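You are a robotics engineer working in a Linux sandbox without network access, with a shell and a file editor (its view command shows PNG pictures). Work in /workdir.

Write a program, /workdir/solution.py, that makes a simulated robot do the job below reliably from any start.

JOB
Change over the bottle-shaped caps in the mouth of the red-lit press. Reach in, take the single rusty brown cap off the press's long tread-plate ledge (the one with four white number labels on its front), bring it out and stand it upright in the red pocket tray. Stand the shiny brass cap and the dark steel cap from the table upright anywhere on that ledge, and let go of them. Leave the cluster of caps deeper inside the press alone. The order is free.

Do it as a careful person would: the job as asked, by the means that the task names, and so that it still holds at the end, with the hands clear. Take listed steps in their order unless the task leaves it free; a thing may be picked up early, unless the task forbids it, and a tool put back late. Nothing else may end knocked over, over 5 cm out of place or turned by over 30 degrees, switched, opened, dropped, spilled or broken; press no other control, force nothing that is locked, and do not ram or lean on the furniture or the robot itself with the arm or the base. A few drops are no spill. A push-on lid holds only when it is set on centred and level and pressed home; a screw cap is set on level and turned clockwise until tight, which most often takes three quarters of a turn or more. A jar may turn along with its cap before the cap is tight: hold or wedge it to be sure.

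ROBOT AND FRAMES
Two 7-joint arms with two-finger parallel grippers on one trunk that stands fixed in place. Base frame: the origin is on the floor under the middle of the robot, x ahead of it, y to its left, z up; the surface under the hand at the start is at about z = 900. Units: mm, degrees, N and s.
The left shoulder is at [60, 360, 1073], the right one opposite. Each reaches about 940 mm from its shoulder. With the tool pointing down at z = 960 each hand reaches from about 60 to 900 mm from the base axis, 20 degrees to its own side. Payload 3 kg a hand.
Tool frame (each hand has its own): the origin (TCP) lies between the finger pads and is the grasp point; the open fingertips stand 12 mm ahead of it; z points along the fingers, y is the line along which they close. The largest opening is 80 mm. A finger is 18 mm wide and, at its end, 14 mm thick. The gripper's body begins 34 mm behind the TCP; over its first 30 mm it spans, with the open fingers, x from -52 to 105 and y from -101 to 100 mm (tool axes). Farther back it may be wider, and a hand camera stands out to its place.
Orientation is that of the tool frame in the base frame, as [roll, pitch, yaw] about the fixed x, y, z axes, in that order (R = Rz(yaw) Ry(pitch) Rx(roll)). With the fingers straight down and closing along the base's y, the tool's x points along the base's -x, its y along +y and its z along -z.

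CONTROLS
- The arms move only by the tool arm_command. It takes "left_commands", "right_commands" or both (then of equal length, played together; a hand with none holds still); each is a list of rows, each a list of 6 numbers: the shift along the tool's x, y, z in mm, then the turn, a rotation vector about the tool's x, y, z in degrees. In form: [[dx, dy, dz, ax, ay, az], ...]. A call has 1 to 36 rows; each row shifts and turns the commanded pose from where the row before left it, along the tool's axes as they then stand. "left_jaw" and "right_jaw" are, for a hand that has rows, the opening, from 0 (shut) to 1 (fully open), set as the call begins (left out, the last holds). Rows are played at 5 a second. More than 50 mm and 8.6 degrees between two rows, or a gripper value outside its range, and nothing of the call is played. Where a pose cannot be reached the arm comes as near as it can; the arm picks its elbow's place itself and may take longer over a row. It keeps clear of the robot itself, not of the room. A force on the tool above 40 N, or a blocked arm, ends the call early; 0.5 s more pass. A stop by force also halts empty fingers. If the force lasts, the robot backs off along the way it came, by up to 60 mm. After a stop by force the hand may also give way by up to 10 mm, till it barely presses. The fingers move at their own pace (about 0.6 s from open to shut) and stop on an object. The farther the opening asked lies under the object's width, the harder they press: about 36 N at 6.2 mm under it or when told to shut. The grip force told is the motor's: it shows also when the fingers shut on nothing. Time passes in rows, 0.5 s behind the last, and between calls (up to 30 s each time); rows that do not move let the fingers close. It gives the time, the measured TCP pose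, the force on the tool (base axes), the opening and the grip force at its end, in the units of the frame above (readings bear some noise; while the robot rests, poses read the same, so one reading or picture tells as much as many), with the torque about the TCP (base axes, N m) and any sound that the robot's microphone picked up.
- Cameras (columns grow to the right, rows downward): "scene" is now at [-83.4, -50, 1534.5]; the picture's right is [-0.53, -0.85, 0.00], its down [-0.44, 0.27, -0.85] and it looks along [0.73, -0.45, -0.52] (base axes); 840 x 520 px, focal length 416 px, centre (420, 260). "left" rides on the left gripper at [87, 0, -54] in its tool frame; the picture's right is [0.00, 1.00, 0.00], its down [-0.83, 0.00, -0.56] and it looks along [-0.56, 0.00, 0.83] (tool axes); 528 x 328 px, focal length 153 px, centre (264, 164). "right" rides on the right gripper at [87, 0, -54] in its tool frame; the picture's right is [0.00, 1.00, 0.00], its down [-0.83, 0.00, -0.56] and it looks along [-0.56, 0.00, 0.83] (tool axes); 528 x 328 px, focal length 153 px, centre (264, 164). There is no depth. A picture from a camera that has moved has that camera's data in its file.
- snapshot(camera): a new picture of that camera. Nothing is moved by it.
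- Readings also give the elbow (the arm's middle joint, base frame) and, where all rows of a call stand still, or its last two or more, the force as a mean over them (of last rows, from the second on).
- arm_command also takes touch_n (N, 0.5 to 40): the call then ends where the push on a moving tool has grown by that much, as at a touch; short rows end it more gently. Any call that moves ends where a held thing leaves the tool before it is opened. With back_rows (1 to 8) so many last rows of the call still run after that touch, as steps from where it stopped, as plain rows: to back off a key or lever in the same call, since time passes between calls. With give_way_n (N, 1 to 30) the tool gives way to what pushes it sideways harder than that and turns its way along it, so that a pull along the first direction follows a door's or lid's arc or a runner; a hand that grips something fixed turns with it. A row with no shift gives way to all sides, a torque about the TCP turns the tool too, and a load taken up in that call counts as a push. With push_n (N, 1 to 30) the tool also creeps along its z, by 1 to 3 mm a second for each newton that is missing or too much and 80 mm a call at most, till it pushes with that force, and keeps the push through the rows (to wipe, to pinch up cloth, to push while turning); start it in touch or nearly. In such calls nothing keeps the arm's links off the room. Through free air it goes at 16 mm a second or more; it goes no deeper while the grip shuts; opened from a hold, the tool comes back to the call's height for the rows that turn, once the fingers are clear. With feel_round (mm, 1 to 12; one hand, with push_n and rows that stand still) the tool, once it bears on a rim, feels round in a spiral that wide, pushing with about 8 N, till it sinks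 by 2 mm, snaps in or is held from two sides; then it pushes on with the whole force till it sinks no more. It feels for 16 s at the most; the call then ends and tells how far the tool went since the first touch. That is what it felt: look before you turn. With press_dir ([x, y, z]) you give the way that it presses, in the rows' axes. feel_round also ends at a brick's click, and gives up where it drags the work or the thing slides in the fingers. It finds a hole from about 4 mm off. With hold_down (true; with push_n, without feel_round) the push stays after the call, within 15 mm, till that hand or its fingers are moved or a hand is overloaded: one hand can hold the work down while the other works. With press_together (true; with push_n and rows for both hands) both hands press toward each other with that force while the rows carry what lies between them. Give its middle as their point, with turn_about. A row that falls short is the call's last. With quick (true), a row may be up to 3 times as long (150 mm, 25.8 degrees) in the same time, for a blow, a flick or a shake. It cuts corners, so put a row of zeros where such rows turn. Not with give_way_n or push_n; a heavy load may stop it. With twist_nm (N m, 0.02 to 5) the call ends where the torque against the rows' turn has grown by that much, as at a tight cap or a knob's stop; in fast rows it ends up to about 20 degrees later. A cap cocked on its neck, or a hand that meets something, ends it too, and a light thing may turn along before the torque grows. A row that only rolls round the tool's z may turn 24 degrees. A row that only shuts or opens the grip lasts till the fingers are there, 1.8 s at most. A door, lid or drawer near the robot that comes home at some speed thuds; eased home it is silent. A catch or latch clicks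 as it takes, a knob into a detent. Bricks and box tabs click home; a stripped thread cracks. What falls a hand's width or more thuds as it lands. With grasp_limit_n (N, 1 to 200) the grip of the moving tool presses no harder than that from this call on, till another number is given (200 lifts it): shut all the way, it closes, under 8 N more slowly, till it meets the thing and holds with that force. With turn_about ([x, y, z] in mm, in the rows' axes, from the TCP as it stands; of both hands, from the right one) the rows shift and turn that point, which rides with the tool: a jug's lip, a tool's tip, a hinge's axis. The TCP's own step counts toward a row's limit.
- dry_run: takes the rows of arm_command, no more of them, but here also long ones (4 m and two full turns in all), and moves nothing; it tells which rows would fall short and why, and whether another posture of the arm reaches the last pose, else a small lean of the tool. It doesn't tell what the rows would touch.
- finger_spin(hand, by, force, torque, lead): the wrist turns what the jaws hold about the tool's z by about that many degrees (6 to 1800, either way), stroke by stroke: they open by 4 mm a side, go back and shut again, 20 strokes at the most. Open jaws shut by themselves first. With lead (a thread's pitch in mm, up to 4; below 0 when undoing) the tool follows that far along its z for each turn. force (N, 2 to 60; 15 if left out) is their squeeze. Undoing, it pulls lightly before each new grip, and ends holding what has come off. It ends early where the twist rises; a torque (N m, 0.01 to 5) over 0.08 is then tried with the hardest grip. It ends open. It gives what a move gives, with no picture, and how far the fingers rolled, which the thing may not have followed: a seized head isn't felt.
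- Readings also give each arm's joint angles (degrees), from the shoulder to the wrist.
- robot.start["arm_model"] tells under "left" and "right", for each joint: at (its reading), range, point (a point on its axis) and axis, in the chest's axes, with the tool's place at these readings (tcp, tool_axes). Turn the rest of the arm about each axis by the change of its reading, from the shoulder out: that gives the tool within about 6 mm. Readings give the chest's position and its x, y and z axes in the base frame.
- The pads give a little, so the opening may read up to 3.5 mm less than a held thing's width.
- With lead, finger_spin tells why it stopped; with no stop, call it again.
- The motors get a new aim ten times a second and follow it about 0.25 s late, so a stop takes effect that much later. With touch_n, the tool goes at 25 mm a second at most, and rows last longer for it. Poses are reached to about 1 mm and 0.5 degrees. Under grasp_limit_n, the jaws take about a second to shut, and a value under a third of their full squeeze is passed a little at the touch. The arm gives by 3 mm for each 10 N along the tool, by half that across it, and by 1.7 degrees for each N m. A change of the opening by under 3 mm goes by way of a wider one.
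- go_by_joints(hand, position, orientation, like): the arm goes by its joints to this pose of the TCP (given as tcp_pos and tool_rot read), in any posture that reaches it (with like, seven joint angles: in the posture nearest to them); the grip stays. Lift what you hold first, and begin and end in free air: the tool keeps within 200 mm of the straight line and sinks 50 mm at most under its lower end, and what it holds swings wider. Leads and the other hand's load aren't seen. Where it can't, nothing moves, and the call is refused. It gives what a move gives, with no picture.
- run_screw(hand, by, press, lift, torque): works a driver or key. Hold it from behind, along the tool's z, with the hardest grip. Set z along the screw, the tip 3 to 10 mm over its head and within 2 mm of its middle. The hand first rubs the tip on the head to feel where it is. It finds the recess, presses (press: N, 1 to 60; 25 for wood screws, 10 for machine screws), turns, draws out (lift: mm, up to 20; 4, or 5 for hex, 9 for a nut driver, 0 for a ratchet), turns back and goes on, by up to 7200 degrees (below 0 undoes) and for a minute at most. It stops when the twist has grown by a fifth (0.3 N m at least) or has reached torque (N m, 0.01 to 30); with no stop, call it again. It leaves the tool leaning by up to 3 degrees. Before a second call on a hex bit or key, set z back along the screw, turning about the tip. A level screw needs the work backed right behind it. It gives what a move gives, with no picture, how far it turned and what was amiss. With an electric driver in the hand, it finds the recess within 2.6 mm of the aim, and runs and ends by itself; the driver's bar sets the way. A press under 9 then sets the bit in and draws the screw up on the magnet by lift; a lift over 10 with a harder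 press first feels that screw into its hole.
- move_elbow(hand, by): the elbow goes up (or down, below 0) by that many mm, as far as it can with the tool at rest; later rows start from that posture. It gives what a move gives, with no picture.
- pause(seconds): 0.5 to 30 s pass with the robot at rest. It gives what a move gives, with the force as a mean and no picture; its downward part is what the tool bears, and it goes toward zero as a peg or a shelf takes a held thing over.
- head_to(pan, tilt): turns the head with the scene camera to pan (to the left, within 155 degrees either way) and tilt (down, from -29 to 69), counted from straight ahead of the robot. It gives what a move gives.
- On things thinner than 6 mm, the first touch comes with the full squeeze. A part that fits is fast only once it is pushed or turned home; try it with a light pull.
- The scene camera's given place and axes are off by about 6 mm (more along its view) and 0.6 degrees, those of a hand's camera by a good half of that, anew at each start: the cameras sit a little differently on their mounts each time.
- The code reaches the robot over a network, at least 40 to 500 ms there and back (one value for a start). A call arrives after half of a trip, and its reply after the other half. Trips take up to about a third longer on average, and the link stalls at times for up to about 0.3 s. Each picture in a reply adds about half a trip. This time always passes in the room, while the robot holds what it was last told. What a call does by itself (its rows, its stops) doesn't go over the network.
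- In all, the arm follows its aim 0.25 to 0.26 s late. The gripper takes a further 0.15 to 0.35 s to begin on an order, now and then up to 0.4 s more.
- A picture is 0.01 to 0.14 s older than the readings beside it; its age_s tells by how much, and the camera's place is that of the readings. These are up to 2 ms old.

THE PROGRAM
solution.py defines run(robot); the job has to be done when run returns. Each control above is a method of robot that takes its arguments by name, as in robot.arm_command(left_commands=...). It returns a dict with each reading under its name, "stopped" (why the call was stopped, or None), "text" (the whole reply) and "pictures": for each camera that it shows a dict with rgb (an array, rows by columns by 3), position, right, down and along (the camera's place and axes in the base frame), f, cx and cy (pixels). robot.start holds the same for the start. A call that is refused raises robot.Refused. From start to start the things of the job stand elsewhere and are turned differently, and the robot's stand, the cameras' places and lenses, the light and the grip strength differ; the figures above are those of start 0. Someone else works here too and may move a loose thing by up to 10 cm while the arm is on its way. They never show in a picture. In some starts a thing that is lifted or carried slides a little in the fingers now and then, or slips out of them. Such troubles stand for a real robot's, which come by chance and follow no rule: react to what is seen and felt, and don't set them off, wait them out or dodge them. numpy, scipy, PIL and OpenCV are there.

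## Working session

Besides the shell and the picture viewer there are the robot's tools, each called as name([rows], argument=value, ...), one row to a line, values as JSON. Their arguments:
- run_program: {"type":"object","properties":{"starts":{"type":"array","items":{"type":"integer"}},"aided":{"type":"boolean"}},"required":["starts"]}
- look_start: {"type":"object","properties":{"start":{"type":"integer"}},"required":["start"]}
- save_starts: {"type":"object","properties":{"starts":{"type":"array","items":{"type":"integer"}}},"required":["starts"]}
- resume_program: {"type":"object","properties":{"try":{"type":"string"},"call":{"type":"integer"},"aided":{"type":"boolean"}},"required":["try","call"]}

Start 0 reads:
clock: 0.0
left_tcp_pos: [333.1, -41.9, 1394.9]
left_tool_rot: [180.0, 0.0, -180.0]
left_wrist_force: [-0.6, 0.1, -0.5]
left_wrist_torque: [-0.03, -0.02, 0.0]
left_grip_width: 79.9
left_grasp_force: 0.1
left_joint angles: [47.8, -3.1, 7.5, 73.1, 0.4, 110.0, 55.5]
left_elbow: [98.0, 304.8, 1394.5]
right_tcp_pos: [365.3, -409.5, 1396.0]
right_tool_rot: [-180.0, 0.0, -180.0]
right_wrist_force: [0.3, 0.3, 0.4]
right_wrist_torque: [0.0, 0.02, -0.01]
right_grip_width: 80.1
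right_grasp_force: 0.0
right_joint angles: [4.3, -33.6, -7.3, 101.1, -4.4, 112.3, -3.4]
right_elbow: [-47.2, -381.0, 1378.9]
chest position: [0.1, 0.1, 1073.0]
chest axes: [[1.0, 0.0, 0.0], [0.0, 1.0, 0.0], [0.0, 0.0, 1.0]]
head pan, tilt: [-31.8, 31.4]
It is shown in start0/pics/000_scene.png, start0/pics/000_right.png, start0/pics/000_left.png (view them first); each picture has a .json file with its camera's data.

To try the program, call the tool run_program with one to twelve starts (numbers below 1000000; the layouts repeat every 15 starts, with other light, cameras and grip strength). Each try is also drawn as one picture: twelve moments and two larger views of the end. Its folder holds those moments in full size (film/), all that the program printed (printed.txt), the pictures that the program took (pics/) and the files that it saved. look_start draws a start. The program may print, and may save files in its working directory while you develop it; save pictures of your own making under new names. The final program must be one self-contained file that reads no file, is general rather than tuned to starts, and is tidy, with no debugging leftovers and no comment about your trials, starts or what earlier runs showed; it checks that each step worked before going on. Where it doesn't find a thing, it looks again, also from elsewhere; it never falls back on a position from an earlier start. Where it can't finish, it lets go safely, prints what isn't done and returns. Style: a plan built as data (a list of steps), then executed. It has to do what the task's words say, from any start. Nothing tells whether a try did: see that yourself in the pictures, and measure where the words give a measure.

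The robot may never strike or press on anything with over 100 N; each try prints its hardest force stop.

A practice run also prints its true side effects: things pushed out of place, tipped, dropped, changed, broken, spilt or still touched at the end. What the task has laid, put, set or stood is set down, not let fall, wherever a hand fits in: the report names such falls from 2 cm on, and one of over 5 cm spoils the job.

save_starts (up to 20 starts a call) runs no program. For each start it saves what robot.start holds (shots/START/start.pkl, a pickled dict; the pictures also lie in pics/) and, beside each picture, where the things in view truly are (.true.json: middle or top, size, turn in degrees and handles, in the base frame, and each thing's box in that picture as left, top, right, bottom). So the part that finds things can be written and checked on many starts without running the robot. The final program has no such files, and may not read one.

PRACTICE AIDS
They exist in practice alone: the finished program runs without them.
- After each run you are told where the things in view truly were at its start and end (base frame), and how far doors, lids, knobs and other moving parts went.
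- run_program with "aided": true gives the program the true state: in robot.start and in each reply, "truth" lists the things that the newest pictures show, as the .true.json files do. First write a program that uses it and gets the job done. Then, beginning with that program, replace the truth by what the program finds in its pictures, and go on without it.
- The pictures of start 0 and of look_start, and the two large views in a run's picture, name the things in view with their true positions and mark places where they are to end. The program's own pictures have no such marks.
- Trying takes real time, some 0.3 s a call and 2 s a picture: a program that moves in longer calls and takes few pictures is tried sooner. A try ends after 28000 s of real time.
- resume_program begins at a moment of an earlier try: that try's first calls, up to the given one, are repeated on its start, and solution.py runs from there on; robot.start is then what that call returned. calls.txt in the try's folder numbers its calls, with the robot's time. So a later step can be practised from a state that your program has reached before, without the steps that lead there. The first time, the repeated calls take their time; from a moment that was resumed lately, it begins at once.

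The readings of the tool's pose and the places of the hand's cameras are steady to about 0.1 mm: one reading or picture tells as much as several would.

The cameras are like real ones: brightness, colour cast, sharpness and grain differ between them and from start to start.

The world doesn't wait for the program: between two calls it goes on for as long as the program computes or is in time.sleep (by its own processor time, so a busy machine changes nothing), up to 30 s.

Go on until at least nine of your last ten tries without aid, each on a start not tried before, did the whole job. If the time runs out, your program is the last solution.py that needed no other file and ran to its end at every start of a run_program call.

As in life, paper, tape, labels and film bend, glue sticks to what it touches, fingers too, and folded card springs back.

```bash
cd /workdir; ls -laR . | head -50; cat start0/pics/*.json; nproc; free -g; python3 -V
```

```text
.:
total 16
drwxr-xr-x  4 agent agent 4096 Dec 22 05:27 .
drwxr-xr-x 22 root  root  4096 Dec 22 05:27 ..
drwxr-xr-x  2 agent agent 4096 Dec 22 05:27 pics
drwxr-xr-x  3 agent agent 4096 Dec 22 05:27 start0

./pics:
total 8
drwxr-xr-x 2 agent agent 4096 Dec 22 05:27 .
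drwxr-xr-x 4 agent agent 4096 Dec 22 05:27 ..

./start0:
total 12
drwxr-xr-x 3 agent agent 4096 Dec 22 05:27 .
drwxr-xr-x 4 agent agent 4096 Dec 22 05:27 ..
drwxr-xr-x 2 agent agent 4096 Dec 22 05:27 pics

./start0/pics:
total 1144
drwxr-xr-x 2 agent agent   4096 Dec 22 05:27 .
drwxr-xr-x 3 agent agent   4096 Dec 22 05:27 ..
-rw-r--r-- 1 agent agent    191 Jan  1  1970 000_left.json
-rw-r--r-- 1 agent agent 242601 Jan  1  1970 000_left.png
-rw-r--r-- 1 agent agent    193 Jan  1  1970 000_right.json
-rw-r--r-- 1 agent agent 252165 Jan  1  1970 000_right.png
-rw-r--r-- 1 agent agent    193 Jan  1  1970 000_scene.json
-rw-r--r-- 1 agent agent 649143 Jan  1  1970 000_scene.png
{"position": [246.3, -41.9, 1448.6], "right": [-0.0008, 1.0, 0.0008], "down": [0.8257, 0.0002, 0.564], "along": [0.564, 0.0012, -0.8257], "f": 153.2, "cx": 264.0, "cy": 164.0, "age_s": 0.088}{"position": [277.9, -409.7, 1450.4], "right": [-0.0007, 1.0, 0.0007], "down": [0.8259, 0.0002, 0.5639], "along": [0.5639, 0.001, -0.8259], "f": 153.2, "cx": 264.0, "cy": 164.0, "age_s": 0.098}{"position": [-83.4, -50.0, 1534.5], "right": [-0.5267, -0.85, 0.0], "down": [-0.4422, 0.274, -0.854], "along": [0.7259, -0.4498, -0.5203], "f": 416.3, "cx": 420.0, "cy": 260.0, "age_s": 0.087}2
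               total        used        free      shared  buff/cache   available
Mem:               3           0           3           0           0           3
Swap:              0           0           0
Python 3.13.15
```

View /workdir/start0/pics/000_scene.png

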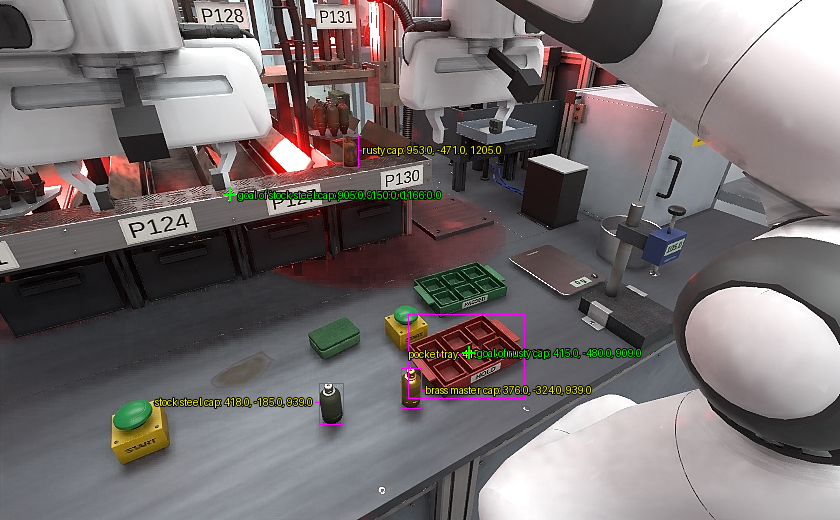

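View /workdir/start0/pics/000_right.png

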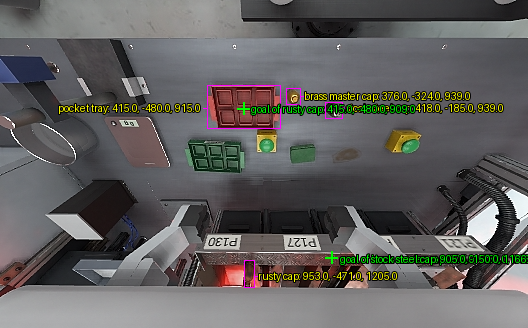

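View /workdir/start0/pics/000_left.png

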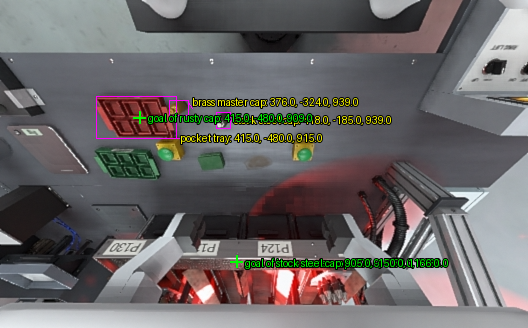

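save_starts(starts=[0,1,2,3,4,5,6,7,8,9,10,11,12,13,14,15,16,17,18,19])

```text
shots/0: start.pkl, pics/000_scene.true.json, pics/000_right.true.json, pics/000_left.true.json
shots/1: start.pkl, pics/000_scene.true.json, pics/000_right.true.json, pics/000_left.true.json
shots/2: start.pkl, pics/000_scene.true.json, pics/000_right.true.json, pics/000_left.true.json
shots/3: start.pkl, pics/000_scene.true.json, pics/000_right.true.json, pics/000_left.true.json
shots/4: start.pkl, pics/000_scene.true.json, pics/000_right.true.json, pics/000_left.true.json
shots/5: start.pkl, pics/000_scene.true.json, pics/000_right.true.json, pics/000_left.true.json
shots/6: start.pkl, pics/000_scene.true.json, pics/000_right.true.json, pics/000_left.true.json
shots/7: start.pkl, pics/000_scene.true.json, pics/000_right.true.json, pics/000_left.true.json
shots/8: start.pkl, pics/000_scene.true.json, pics/000_right.true.json, pics/000_left.true.json
shots/9: start.pkl, pics/000_scene.true.json, pics/000_right.true.json, pics/000_left.true.json
shots/10: start.pkl, pics/000_scene.true.json, pics/000_right.true.json, pics/000_left.true.json
shots/11: start.pkl, pics/000_scene.true.json, pics/000_right.true.json, pics/000_left.true.json
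shots/12: start.pkl, pics/000_scene.true.json, pics/000_right.true.json, pics/000_left.true.json
shots/13: start.pkl, pics/000_scene.true.json, pics/000_right.true.json, pics/000_left.true.json
shots/14: start.pkl, pics/000_scene.true.json, pics/000_right.true.json, pics/000_left.true.json
shots/15: start.pkl, pics/000_scene.true.json, pics/000_right.true.json, pics/000_left.true.json
shots/16: start.pkl, pics/000_scene.true.json, pics/000_right.true.json, pics/000_left.true.json
shots/17: start.pkl, pics/000_scene.true.json, pics/000_right.true.json, pics/000_left.true.json
shots/18: start.pkl, pics/000_scene.true.json, pics/000_right.true.json, pics/000_left.true.json
shots/19: start.pkl, pics/000_scene.true.json, pics/000_right.true.json, pics/000_left.true.json
```

```bash
cd /workdir; ls shots/0 shots/0/pics; cat shots/0/pics/000_scene.true.json; python3 -c "
import pickle,numpy as np
d=pickle.load(open('shots/0/start.pkl','rb'))
for k,v in d.items():
    if k=='pictures':
        for c,p in v.items(): print(c,{a:(b if a!='rgb' else b.shape) for a,b in p.items()})
    else: print(k,repr(v))
"
```

```text
shots/0:
pics
start.pkl

shots/0/pics:
000_left.json
000_left.png
000_left.true.json
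000_right.json
000_right.png
000_right.true.json
000_scene.json
000_scene.png
000_scene.true.json
{"time_s": 0.0, "things": [{"name": "rusty cap", "centre": [953.0, -471.0, 1205.0], "size": [37.0, 36.0, 78.0], "yaw": -89.0, "tilt": 0, "foot_top_z": [1166.0, 1244.0], "box": [343, 135, 358, 167]}, {"name": "pocket tray", "centre": [415.0, -480.0, 915.0], "size": [232.0, 136.0, 30.0], "yaw": -90.0, "tilt": 0, "foot_top_z": [900.0, 930.0], "box": [408, 314, 524, 398]}, {"name": "brass master cap", "centre": [376.0, -324.0, 939.0], "size": [37.0, 36.0, 78.0], "yaw": 42.0, "tilt": 0, "foot_top_z": [900.0, 978.0], "box": [401, 368, 421, 408]}, {"name": "tread plate ledge", "top": [905.0, -150.0, 1166.0], "size": [960.0, 120.0], "yaw": -90.0}, {"name": "stock steel cap", "centre": [418.0, -185.0, 939.0], "size": [37.0, 36.0, 78.0], "yaw": 136.0, "tilt": 0, "foot_top_z": [900.0, 978.0], "box": [319, 383, 343, 424]}]}stopped None
text 'clock: 0.0\nleft_tcp_pos: [333.1, -41.9, 1394.9]\nleft_tool_rot: [180.0, 0.0, -180.0]\nleft_wrist_force: [-0.6, 0.1, -0.5]\nleft_wrist_torque: [-0.03, -0.02, 0.0]\nleft_grip_width: 79.9\nleft_grasp_force: 0.1\nleft_joint angles: [47.8, -3.1, 7.5, 73.1, 0.4, 110.0, 55.5]\nleft_elbow: [98.0, 304.8, 1394.5]\nright_tcp_pos: [365.3, -409.5, 1396.0]\nright_tool_rot: [-180.0, 0.0, -180.0]\nright_wrist_force: [0.3, 0.3, 0.4]\nright_wrist_torque: [0.0, 0.02, -0.01]\nright_grip_width: 80.1\nright_grasp_force: 0.0\nright_joint angles: [4.3, -33.6, -7.3, 101.1, -4.4, 112.3, -3.4]\nright_elbow: [-47.2, -381.0, 1378.9]\nchest position: [0.1, 0.1, 1073.0]\nchest axes: [[1.0, 0.0, 0.0], [0.0, 1.0, 0.0], [0.0, 0.0, 1.0]]\nhead pan, tilt: [-31.8, 31.4]'
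clock 0.0
left_tcp_pos [333.1, -41.9, 1394.9]
left_tool_rot [180.0, 0.0, -180.0]
left_wrist_force [-0.6, 0.1, -0.5]
left_wrist_torque [-0.03, -0.02, 0.0]
left_grip_width 79.9
left_grasp_force 0.1
left_joint angles [47.8, -3.1, 7.5, 73.1, 0.4, 110.0, 55.5]
left_elbow [98.0, 304.8, 1394.5]
right_tcp_pos [365.3, -409.5, 1396.0]
right_tool_rot [-180.0, 0.0, -180.0]
right_wrist_force [0.3, 0.3, 0.4]
right_wrist_torque [0.0, 0.02, -0.01]
right_grip_width 80.1
right_grasp_force 0.0
right_joint angles [4.3, -33.6, -7.3, 101.1, -4.4, 112.3, -3.4]
right_elbow [-47.2, -381.0, 1378.9]
chest position [0.1, 0.1, 1073.0]
chest axes [[1.0, 0.0, 0.0], [0.0, 1.0, 0.0], [0.0, 0.0, 1.0]]
head pan, tilt [-31.8, 31.4]
scene {'position': array([ -83.4,  -50. , 1534.5]), 'right': array([-0.5267, -0.85  ,  0.    ]), 'down': array([-0.4422,  0.274 , -0.854 ]), 'along': array([ 0.7259, -0.4498, -0.5203]), 'f': 416.3, 'cx': 420.0, 'cy': 260.0, 'age_s': 0.087, 'rgb': (520, 840, 3)}
right {'position': array([ 277.9, -409.7, 1450.4]), 'right': array([-7.e-04,  1.e+00,  7.e-04]), 'down': array([8.259e-01, 2.000e-04, 5.639e-01]), 'along': array([ 0.5639,  0.001 , -0.8259]), 'f': 153.2, 'cx': 264.0, 'cy': 164.0, 'age_s': 0.098, 'rgb': (328, 528, 3)}
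left {'position': array([ 246.3,  -41.9, 1448.6]), 'right': array([-8.e-04,  1.e+00,  8.e-04]), 'down': array([8.257e-01, 2.000e-04, 5.640e-01]), 'along': array([ 0.564 ,  0.0012, -0.8257]), 'f': 153.2, 'cx': 264.0, 'cy': 164.0, 'age_s': 0.088, 'rgb': (328, 528, 3)}
arm_model {'left': {'at': [47.84, -3.1, 7.49, 73.06, 0.43, 110.02, 55.46], 'range': [[-164.0, 164.0], [-99.0, 99.0], [-164.0, 164.0], [6.0, 174.0], [-164.0, 164.0], [-33.0, 179.0], [-209.0, 119.0]], 'point': [[60.0, 360.0, 0.0], [60.0, 360.0, 0.0], [48.5, 372.7, 315.5], [95.4, 304.9, 320.0], [283.4, 30.6, 528.9], [283.4, 30.6, 528.9], [333.3, -41.9, 421.9]], 'axis': [[0.0, 0.0, -1.0], [0.7412, 0.6713, 0.0], [0.0363, -0.0401, -0.9985], [0.8223, 0.569, 0.0071], [-0.5327, 0.774, -0.3423], [0.8238, 0.5669, 0.0], [0.0, 0.0, 1.0]], 'slides': [False, False, False, False, False, False, False], 'tcp': [333.3, -41.9, 321.9], 'tool_axes': [[-1.0, 0.0001, 0.0], [0.0001, 1.0, 0.0], [0.0, 0.0, -1.0]]}, 'right': {'at': [4.33, -33.63, -7.31, 101.08, -4.37, 112.27, -3.43], 'range': [[-164.0, 164.0], [-99.0, 99.0], [-164.0, 164.0], [6.0, 174.0], [-164.0, 164.0], [-33.0, 179.0], [-209.0, 119.0]], 'point': [[60.0, -360.0, 0.0], [60.0, -360.0, 0.0], [-114.5, -373.2, 263.1], [-45.8, -378.5, 308.4], [277.4, -404.2, 530.1], [277.4, -404.2, 530.1], [365.3, -409.5, 423.1]], 'axis': [[0.0, 0.0, 1.0], [-0.0755, 0.9971, 0.0], [-0.5522, -0.0418, 0.8326], [0.0309, 0.997, 0.0705], [0.9237, -0.0554, 0.3791], [0.0598, 0.9982, 0.0], [0.0001, 0.0, -1.0]], 'slides': [False, False, False, False, False, False, False], 'tcp': [365.3, -409.5, 323.1], 'tool_axes': [[-1.0, 0.0, -0.0001], [0.0, 1.0, 0.0], [0.0001, 0.0, -1.0]]}}
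```

```bash
cd /workdir; cat > tools_dump.py <<'E'
import pickle,json,numpy as np
from PIL import Image
for s in range(20):
    d=pickle.load(open(f'shots/{s}/start.pkl','rb'))
    T={}
    for c in ['scene','left','right']:
        for t in json.load(open(f'shots/{s}/pics/000_{c}.true.json'))['things']: T[t['name']]=t
    print(s,d['left_tcp_pos'],d['right_tcp_pos'],d['head pan, tilt'],d['pictures']['scene']['position'],d['pictures']['scene']['f'],d['pictures']['right']['f'],d['chest position'])
    for n in sorted(T): t=T[n]; print('    ',n,t.get('centre',t.get('top')),t['size'],t['yaw'])
E
python3 tools_dump.py
python3 -c "
from PIL import Image
for k in range(4):
    M=Image.new('RGB',(1680,1040))
    for i in range(4):
        M.paste(Image.open(f'shots/{k*4+i}/pics/000_scene.png'),(840*(i%2),520*(i//2)))
    M.save(f'/tmp/m{k}.png')
"
```

```text
0 [333.1, -41.9, 1394.9] [365.3, -409.5, 1396.0] [-31.8, 31.4] [ -83.4  -50.  1534.5] 416.3 153.2 [0.1, 0.1, 1073.0]
     brass master cap [376.0, -324.0, 939.0] [37.0, 36.0, 78.0] 42.0
     pocket tray [415.0, -480.0, 915.0] [232.0, 136.0, 30.0] -90.0
     rusty cap [953.0, -471.0, 1205.0] [37.0, 36.0, 78.0] -89.0
     stock steel cap [418.0, -185.0, 939.0] [37.0, 36.0, 78.0] 136.0
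     tread plate ledge [905.0, -150.0, 1166.0] [960.0, 120.0] -90.0
1 [410.2, 18.5, 1329.9] [429.2, -415.1, 1393.8] [-27.3, 44.8] [ -87.9  -39.2 1513.2] 312.4 153.2 [-0.0, -0.0, 1072.7]
     brass master cap [322.0, -202.0, 939.0] [37.0, 36.0, 78.0] 148.0Traceback (most recent call last):
  File "/workdir/tools_dump.py", line 9, in <module>
    for n in sorted(T): t=T[n]; print('    ',n,t.get('centre',t.get('top')),t['size'],t['yaw'])
                                                                            ~^^^^^^^^
KeyError: 'size'
```

View /tmp/m0.png

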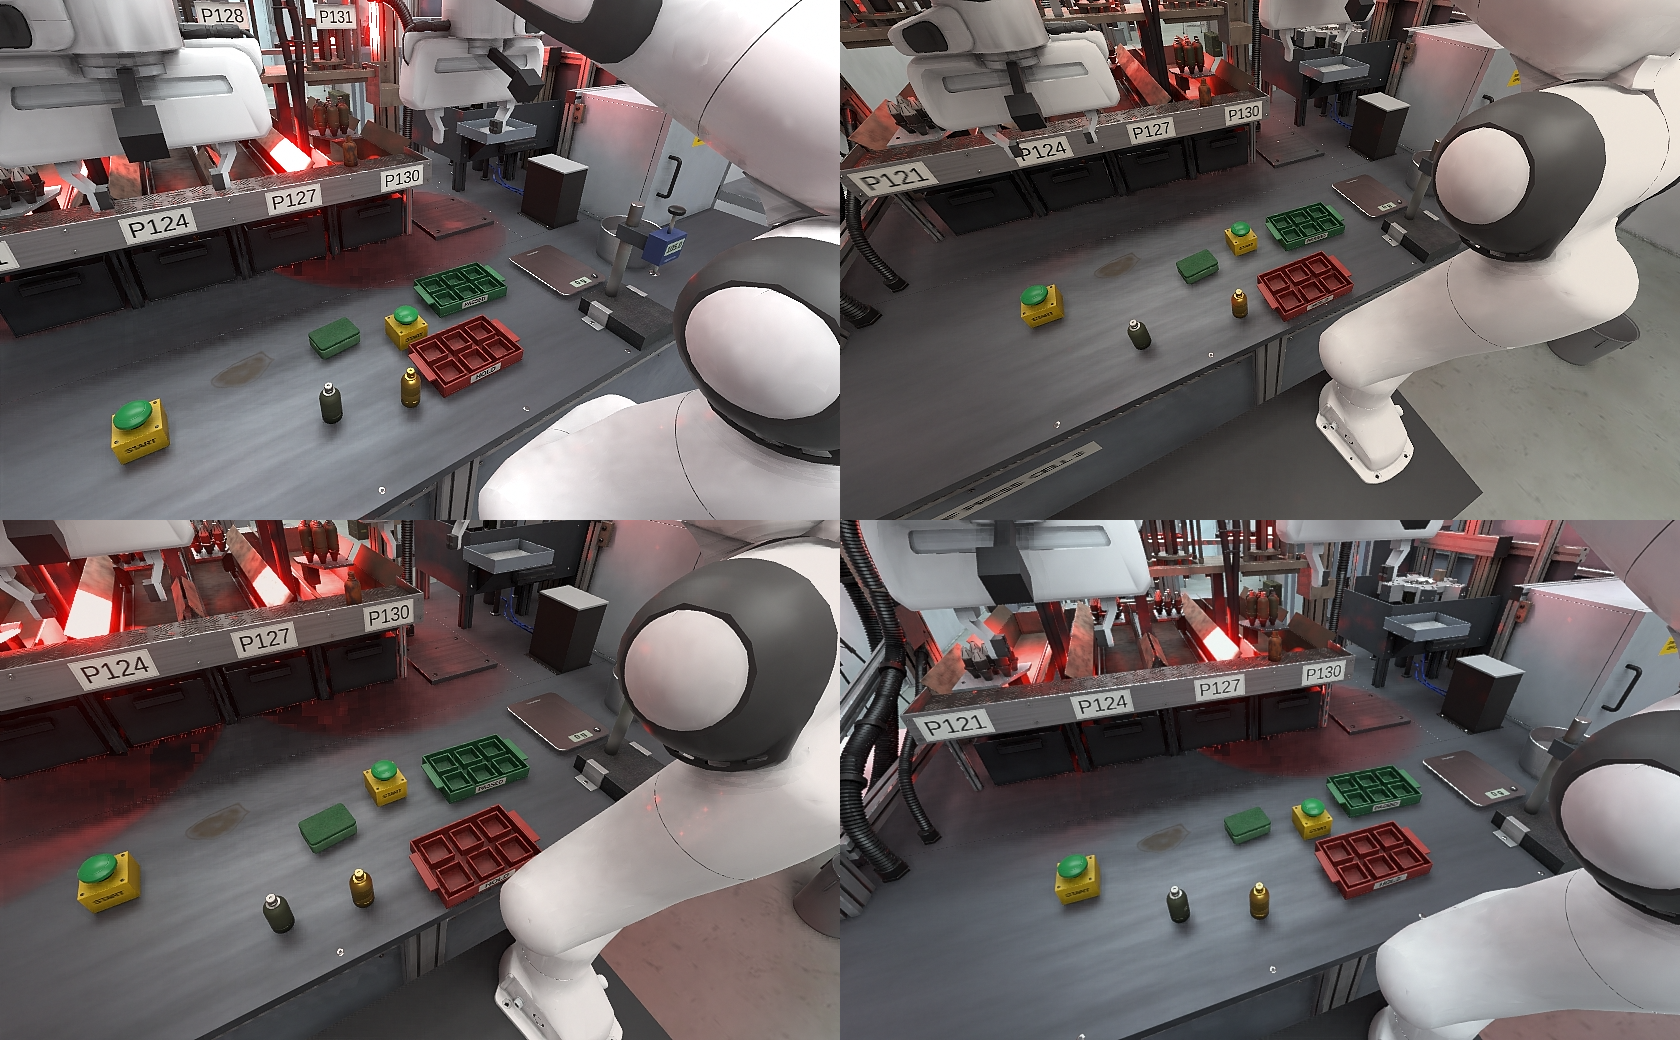

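```bash
cd /workdir; mkdir -p dev; mv tools_dump.py dev/; sed -i "s/t\['size'\],t\['yaw'\]/t.get('size'),t.get('yaw'), '' if 'size' in t else t/" dev/tools_dump.py; python3 dev/tools_dump.py
```

```text
0 [333.1, -41.9, 1394.9] [365.3, -409.5, 1396.0] [-31.8, 31.4] [ -83.4  -50.  1534.5] 416.3 153.2 [0.1, 0.1, 1073.0]
     brass master cap [376.0, -324.0, 939.0] [37.0, 36.0, 78.0] 42.0 
     pocket tray [415.0, -480.0, 915.0] [232.0, 136.0, 30.0] -90.0 
     rusty cap [953.0, -471.0, 1205.0] [37.0, 36.0, 78.0] -89.0 
     stock steel cap [418.0, -185.0, 939.0] [37.0, 36.0, 78.0] 136.0 
     tread plate ledge [905.0, -150.0, 1166.0] [960.0, 120.0] -90.0 
1 [410.2, 18.5, 1329.9] [429.2, -415.1, 1393.8] [-27.3, 44.8] [ -87.9  -39.2 1513.2] 312.4 153.2 [-0.0, -0.0, 1072.7]
     brass master cap [322.0, -202.0, 939.0] [37.0, 36.0, 78.0] 148.0 
     left start button [535.0, 205.0, 962.0] None None {'name': 'left start button', 'centre': [535.0, 205.0, 962.0], 'handles': [[535.0, 205.0, 975.0]], 'moves': 'slides', 'axis': [0.0, 0.0, -1.0], 'now': -0.0, 'shut_open': [0.0, 4.0], 'box': [441, 121, 462, 137]}
     pocket tray [317.0, -380.0, 915.0] [232.0, 136.0, 30.0] -90.0 
     rusty cap [892.0, -364.0, 1205.0] [37.0, 36.0, 78.0] -46.0 
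     stock steel cap [347.0, 22.0, 939.0] [37.0, 36.0, 78.0] 49.0 
     tread plate ledge [905.0, -50.0, 1166.0] [960.0, 120.0] -90.0 
2 [407.6, 48.6, 1377.3] [468.6, -339.3, 1367.8] [-27.5, 44.1] [ -87.5  -39.9 1514.3] 394.6 153.2 [0.0, 0.1, 1073.1]
     brass master cap [268.0, -116.0, 939.0] [37.0, 36.0, 78.0] 3.0 
     pocket tray [252.0, -330.0, 915.0] [232.0, 136.0, 30.0] -90.0 
     right start button [485.0, -255.0, 962.0] None None {'name': 'right start button', 'centre': [485.0, -255.0, 962.0], 'handles': [[485.0, -255.0, 975.0]], 'moves': 'slides', 'axis': [0.0, 0.0, -1.0], 'now': -0.0, 'shut_open': [0.0, 4.0], 'box': [285, 93, 304, 113]}
     rusty cap [817.0, -343.0, 1205.0] [37.0, 36.0, 78.0] -140.0 
     stock steel cap [288.0, 16.0, 939.0] [37.0, 36.0, 78.0] 164.0 
     tread plate ledge [855.0, 0.0, 1166.0] [960.0, 120.0] -90.0 
3 [333.9, 36.6, 1419.7] [370.5, -313.4, 1452.8] [-19.1, 37.8] [ -78.   -29.8 1523.9] 373.2 153.2 [0.0, -0.1, 1072.8]
     brass master cap [311.0, -165.0, 939.0] [37.0, 36.0, 78.0] -63.0 
     pocket tray [346.0, -430.0, 915.0] [232.0, 136.0, 30.0] -90.0 
     rusty cap [880.0, -410.0, 1205.0] [37.0, 36.0, 78.0] -14.0 
     stock steel cap [354.0, -22.0, 939.0] [37.0, 36.0, 78.0] -49.0 
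     tread plate ledge [855.0, -100.0, 1166.0] [960.0, 120.0] -90.0 
4 [409.4, 29.8, 1370.6] [390.9, -364.5, 1432.5] [-23.0, 35.3] [ -78.7  -36.2 1528. ] 314.2 153.2 [-0.0, 0.3, 1072.9]
     brass master cap [283.0, -273.0, 939.0] [37.0, 36.0, 78.0] -45.0 
     left start button [485.0, 155.0, 962.0] None None {'name': 'left start button', 'centre': [485.0, 155.0, 962.0], 'handles': [[485.0, 155.0, 975.0]], 'moves': 'slides', 'axis': [0.0, 0.0, -1.0], 'now': -0.0, 'shut_open': [0.0, 4.0], 'box': [405, 113, 424, 129]}
     pocket tray [287.0, -430.0, 915.0] [232.0, 136.0, 30.0] -90.0 
     rusty cap [895.0, -418.0, 1205.0] [37.0, 36.0, 78.0] -116.0 
     stock steel cap [320.0, -11.0, 939.0] [37.0, 36.0, 78.0] -152.0 
     tread plate ledge [855.0, -100.0, 1166.0] [960.0, 120.0] -90.0 
5 [335.5, 16.7, 1384.0] [463.3, -450.5, 1409.0] [-35.0, 41.5] [ -91.5  -50.6 1518.2] 353.3 153.2 [-0.1, 0.0, 1072.9]
     brass master cap [365.0, -223.0, 939.0] [37.0, 36.0, 78.0] 78.0 
     pocket tray [363.0, -430.0, 915.0] [232.0, 136.0, 30.0] -90.0 
     rusty cap [829.0, -411.0, 1205.0] [37.0, 36.0, 78.0] 97.0 
     stock steel cap [388.0, -112.0, 939.0] [37.0, 36.0, 78.0] 34.0 
     tread plate ledge [855.0, -100.0, 1166.0] [960.0, 120.0] -90.0 
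6 [354.9, 403.6, 1428.9] [466.8, -464.0, 1364.8] [31.5, 35.3] [ -85.    48.5 1528. ] 416.6 153.2 [-0.1, -0.1, 1073.0]
     brass master cap [298.0, 488.0, 939.0] [37.0, 36.0, 78.0] 33.0 
     breaker box door [587.0, -722.0, 1102.0] None None {'name': 'breaker box door', 'centre': [587.0, -722.0, 1102.0], 'handles': [[541.0, -545.0, 1100.0]], 'moves': 'turns', 'axis': [0.0, 0.0, 1.0], 'pivot': [578.0, -954.0, 1000.0], 'now': 0.0, 'shut_open': [0.0, 115.0], 'box': [0, 127, 255, 241]}
     pocket tray [316.0, 320.0, 915.0] [232.0, 136.0, 30.0] -90.0 
     rusty cap [905.0, 313.0, 1205.0] [37.0, 36.0, 78.0] -112.0 
     stock steel cap [339.0, 584.0, 939.0] [37.0, 36.0, 78.0] -177.0 
     tread plate ledge [905.0, 650.0, 1166.0] [960.0, 120.0] -90.0 
     wash pan [515.0, -350.0, 948.0] [172.0, 168.0, 95.0] -90.0 
7 [410.0, -22.1, 1330.0] [413.6, -375.2, 1422.3] [-15.3, 40.3] [ -77.9  -23.5 1520. ] 360.4 153.2 [0.0, 0.2, 1072.9]
     brass master cap [290.0, -297.0, 939.0] [37.0, 36.0, 78.0] 167.0 
     left start button [485.0, 105.0, 962.0] None None {'name': 'left start button', 'centre': [485.0, 105.0, 962.0], 'handles': [[485.0, 105.0, 975.0]], 'moves': 'slides', 'axis': [0.0, 0.0, -1.0], 'now': -0.0, 'shut_open': [0.0, 4.0], 'box': [397, 109, 416, 125]}
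     pocket tray [289.0, -480.0, 915.0] [232.0, 136.0, 30.0] -90.0 
     rusty cap [872.0, -483.0, 1205.0] [37.0, 36.0, 78.0] -59.0 
     stock steel cap [321.0, 18.0, 939.0] [37.0, 36.0, 78.0] 143.0 
     tread plate ledge [855.0, -150.0, 1166.0] [960.0, 120.0] -90.0 
8 [479.3, 74.6, 1352.5] [411.4, -257.0, 1387.4] [-18.7, 37.9] [ -77.9  -29.1 1523.8] 382.2 153.2 [0.1, -0.0, 1073.0]
     brass master cap [292.0, -161.0, 939.0] [37.0, 36.0, 78.0] -10.0 
     left start button [535.0, 205.0, 962.0] None None {'name': 'left start button', 'centre': [535.0, 205.0, 962.0], 'handles': [[535.0, 205.0, 975.0]], 'moves': 'slides', 'axis': [0.0, 0.0, -1.0], 'now': -0.0, 'shut_open': [0.0, 4.0], 'box': [392, 127, 411, 143]}
     pocket tray [296.0, -380.0, 915.0] [232.0, 136.0, 30.0] -90.0 
     right start button [535.0, -305.0, 962.0] None None {'name': 'right start button', 'centre': [535.0, -305.0, 962.0], 'handles': [[535.0, -305.0, 975.0]], 'moves': 'slides', 'axis': [0.0, 0.0, -1.0], 'now': -0.0, 'shut_open': [0.0, 4.0], 'box': [242, 127, 258, 143]}
     rusty cap [917.0, -368.0, 1205.0] [37.0, 36.0, 78.0] -128.0 
     stock steel cap [329.0, 158.0, 939.0] [37.0, 36.0, 78.0] -79.0 
     tread plate ledge [905.0, -50.0, 1166.0] [960.0, 120.0] -90.0 
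9 [410.5, 3.6, 1361.0] [490.0, -442.5, 1377.3] [-22.0, 34.4] [ -77.6  -34.9 1529.4] 407.1 153.2 [-0.2, 0.0, 1072.8]
     brass master cap [342.0, -233.0, 939.0] [37.0, 36.0, 78.0] -124.0 
     left start button [485.0, 155.0, 962.0] None None {'name': 'left start button', 'centre': [485.0, 155.0, 962.0], 'handles': [[485.0, 155.0, 975.0]], 'moves': 'slides', 'axis': [0.0, 0.0, -1.0], 'now': -0.0, 'shut_open': [0.0, 4.0], 'box': [463, 84, 489, 105]}
     pocket tray [338.0, -424.0, 915.0] [232.0, 136.0, 30.0] 65.0 
     right start button [485.0, -355.0, 962.0] None None {'name': 'right start button', 'centre': [485.0, -355.0, 962.0], 'handles': [[485.0, -355.0, 975.0]], 'moves': 'slides', 'axis': [0.0, 0.0, -1.0], 'now': -0.0, 'shut_open': [0.0, 4.0], 'box': [286, 84, 306, 105]}
     rusty cap [868.0, -413.0, 1205.0] [37.0, 36.0, 78.0] 13.0 
     stock steel cap [360.0, -116.0, 939.0] [37.0, 36.0, 78.0] -139.0 
     tread plate ledge [855.0, -100.0, 1166.0] [960.0, 120.0] -90.0 
10 [402.3, 81.7, 1396.2] [416.0, -250.1, 1445.1] [-16.9, 42.1] [ -80.   -25.6 1517.3] 392.3 153.2 [0.1, 0.1, 1073.0]
     brass master cap [267.0, -120.0, 939.0] [37.0, 36.0, 78.0] -131.0 
     pocket tray [279.0, -330.0, 915.0] [232.0, 136.0, 30.0] -90.0 
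     rusty cap [835.0, -330.0, 1205.0] [37.0, 36.0, 78.0] -90.0 
     stock steel cap [311.0, 36.0, 939.0] [37.0, 36.0, 78.0] 28.0 
     tread plate ledge [855.0, 0.0, 1166.0] [960.0, 120.0] -90.0 
11 [404.6, 70.0, 1367.9] [370.7, -176.4, 1454.6] [-20.0, 37.1] [ -78.1  -31.4 1525.1] 383.1 153.2 [-0.0, -0.0, 1073.2]
     brass master cap [278.0, -72.0, 939.0] [37.0, 36.0, 78.0] -82.0 
     pocket tray [282.0, -280.0, 915.0] [232.0, 136.0, 30.0] -90.0 
     rusty cap [912.0, -269.0, 1205.0] [37.0, 36.0, 78.0] 46.0 
     stock steel cap [302.0, 102.0, 939.0] [37.0, 36.0, 78.0] 37.0 
     tread plate ledge [905.0, 50.0, 1166.0] [960.0, 120.0] -90.0 
12 [410.4, -0.5, 1330.0] [423.4, -370.1, 1444.2] [-29.7, 38.9] [ -85.5  -44.7 1522.3] 362.5 153.2 [0.0, -0.1, 1073.1]
     brass master cap [347.0, -255.0, 939.0] [37.0, 36.0, 78.0] -112.0 
     left start button [485.0, 155.0, 962.0] None None {'name': 'left start button', 'centre': [485.0, 155.0, 962.0], 'handles': [[485.0, 155.0, 975.0]], 'moves': 'slides', 'axis': [0.0, 0.0, -1.0], 'now': -0.0, 'shut_open': [0.0, 4.0], 'box': [405, 105, 424, 121]}
     pocket tray [377.0, -430.0, 915.0] [232.0, 136.0, 30.0] -90.0 
     rusty cap [879.0, -421.0, 1205.0] [37.0, 36.0, 78.0] -102.0 
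     stock steel cap [406.0, -75.0, 939.0] [37.0, 36.0, 78.0] 64.0 
     tread plate ledge [855.0, -100.0, 1166.0] [960.0, 120.0] -90.0 
13 [317.7, 108.7, 1451.2] [427.0, -230.5, 1366.4] [-0.9, 39.6] [-7.4300e+01 -1.3000e+00  1.5211e+03] 422.7 153.2 [-0.3, -0.1, 1073.0]
     brass master cap [289.0, -107.0, 939.0] [37.0, 36.0, 78.0] 159.0 
     pocket tray [325.0, -280.0, 915.0] [232.0, 136.0, 30.0] -90.0 
     right start button [535.0, -205.0, 962.0] None None {'name': 'right start button', 'centre': [535.0, -205.0, 962.0], 'handles': [[535.0, -205.0, 975.0]], 'moves': 'slides', 'axis': [0.0, 0.0, -1.0], 'now': -0.0, 'shut_open': [0.0, 4.0], 'box': [265, 126, 281, 142]}
     rusty cap [867.0, -273.0, 1205.0] [37.0, 36.0, 78.0] -105.0 
     stock steel cap [335.0, 203.0, 939.0] [37.0, 36.0, 78.0] -154.0 
     tread plate ledge [905.0, 50.0, 1166.0] [960.0, 120.0] -90.0 
14 [410.4, -2.0, 1330.0] [361.4, -323.6, 1453.0] [-30.2, 37.5] [ -85.1  -45.9 1524.5] 364.0 153.2 [-0.0, 0.1, 1072.9]
     brass master cap [368.0, -216.0, 939.0] [37.0, 36.0, 78.0] -4.0 
     left start button [485.0, 205.0, 962.0] None None {'name': 'left start button', 'centre': [485.0, 205.0, 962.0], 'handles': [[485.0, 205.0, 975.0]], 'moves': 'slides', 'axis': [0.0, 0.0, -1.0], 'now': -0.0, 'shut_open': [0.0, 4.0], 'box': [398, 122, 415, 136]}
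     pocket tray [369.0, -380.0, 915.0] [232.0, 136.0, 30.0] -90.0 
     rusty cap [875.0, -361.0, 1205.0] [37.0, 36.0, 78.0] 91.0 
     stock steel cap [385.0, -87.0, 939.0] [37.0, 36.0, 78.0] 51.0 
     tread plate ledge [855.0, -50.0, 1166.0] [960.0, 120.0] -90.0 
15 [410.4, -13.7, 1330.2] [429.7, -513.5, 1422.5] [-34.0, 39.6] [ -89.4  -50.2 1521.3] 381.4 153.2 [-0.0, 0.0, 1073.1]
     brass master cap [376.0, -324.0, 939.0] [37.0, 36.0, 78.0] 42.0 
     left start button [535.0, 105.0, 962.0] None None {'name': 'left start button', 'centre': [535.0, 105.0, 962.0], 'handles': [[535.0, 105.0, 975.0]], 'moves': 'slides', 'axis': [0.0, 0.0, -1.0], 'now': -0.0, 'shut_open': [0.0, 4.0], 'box': [431, 119, 451, 134]}
     pocket tray [415.0, -480.0, 915.0] [232.0, 136.0, 30.0] -90.0 
     rusty cap [953.0, -471.0, 1205.0] [37.0, 36.0, 78.0] -89.0 
     stock steel cap [418.0, -185.0, 939.0] [37.0, 36.0, 78.0] 136.0 
     tread plate ledge [905.0, -150.0, 1166.0] [960.0, 120.0] -90.0 
16 [334.8, 24.8, 1425.8] [453.3, -420.0, 1378.2] [-14.6, 35.4] [ -74.3  -23.3 1527.8] 367.3 153.2 [-0.1, 0.1, 1073.0]
     brass master cap [322.0, -202.0, 939.0] [37.0, 36.0, 78.0] 148.0 
     pocket tray [317.0, -380.0, 915.0] [232.0, 136.0, 30.0] -90.0 
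     right start button [535.0, -305.0, 962.0] None None {'name': 'right start button', 'centre': [535.0, -305.0, 962.0], 'handles': [[535.0, -305.0, 975.0]], 'moves': 'slides', 'axis': [0.0, 0.0, -1.0], 'now': -0.0, 'shut_open': [0.0, 4.0], 'box': [292, 117, 310, 134]}
     rusty cap [892.0, -364.0, 1205.0] [37.0, 36.0, 78.0] -46.0 
     stock steel cap [347.0, 22.0, 939.0] [37.0, 36.0, 78.0] 49.0 
     tread plate ledge [905.0, -50.0, 1166.0] [960.0, 120.0] -90.0 
17 [332.2, 50.3, 1403.9] [369.1, -314.9, 1400.3] [-11.5, 37.8] [ -74.8  -18.  1524. ] 334.0 153.2 [0.1, 0.0, 1073.0]
     brass master cap [268.0, -116.0, 939.0] [37.0, 36.0, 78.0] 3.0 
     pocket tray [252.0, -330.0, 915.0] [232.0, 136.0, 30.0] -90.0 
     rusty cap [817.0, -343.0, 1205.0] [37.0, 36.0, 78.0] -140.0 
     stock steel cap [288.0, 16.0, 939.0] [37.0, 36.0, 78.0] 164.0 
     tread plate ledge [855.0, 0.0, 1166.0] [960.0, 120.0] -90.0 
18 [410.5, -3.2, 1362.1] [445.4, -430.7, 1356.4] [-21.2, 38.4] [ -79.4  -32.7 1523.1] 427.2 153.2 [-0.0, -0.0, 1072.9]
     brass master cap [311.0, -165.0, 939.0] [37.0, 36.0, 78.0] -63.0 
     left start button [485.0, 155.0, 962.0] None None {'name': 'left start button', 'centre': [485.0, 155.0, 962.0], 'handles': [[485.0, 155.0, 975.0]], 'moves': 'slides', 'axis': [0.0, 0.0, -1.0], 'now': -0.0, 'shut_open': [0.0, 4.0], 'box': [453, 105, 478, 124]}
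     pocket tray [346.0, -430.0, 915.0] [232.0, 136.0, 30.0] -90.0 
     right start button [485.0, -355.0, 962.0] None None {'name': 'right start button', 'centre': [485.0, -355.0, 962.0], 'handles': [[485.0, -355.0, 975.0]], 'moves': 'slides', 'axis': [0.0, 0.0, -1.0], 'now': -0.0, 'shut_open': [0.0, 4.0], 'box': [280, 105, 299, 124]}
     rusty cap [880.0, -410.0, 1205.0] [37.0, 36.0, 78.0] -14.0 
     stock steel cap [354.0, -22.0, 939.0] [37.0, 36.0, 78.0] -49.0 
     tread plate ledge [855.0, -100.0, 1166.0] [960.0, 120.0] -90.0 
19 [334.4, 32.7, 1435.5] [468.3, -488.3, 1386.9] [-18.2, 37.5] [ -77.2  -28.5 1524.5] 370.6 153.2 [0.1, 0.1, 1073.0]
     brass master cap [283.0, -273.0, 939.0] [37.0, 36.0, 78.0] -45.0 
     pocket tray [287.0, -430.0, 915.0] [232.0, 136.0, 30.0] -90.0 
     right start button [485.0, -355.0, 962.0] None None {'name': 'right start button', 'centre': [485.0, -355.0, 962.0], 'handles': [[485.0, -355.0, 975.0]], 'moves': 'slides', 'axis': [0.0, 0.0, -1.0], 'now': -0.0, 'shut_open': [0.0, 4.0], 'box': [299, 91, 318, 111]}
     rusty cap [895.0, -418.0, 1205.0] [37.0, 36.0, 78.0] -116.0 
     stock steel cap [320.0, -11.0, 939.0] [37.0, 36.0, 78.0] -152.0 
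     tread plate ledge [855.0, -100.0, 1166.0] [960.0, 120.0] -90.0 
```

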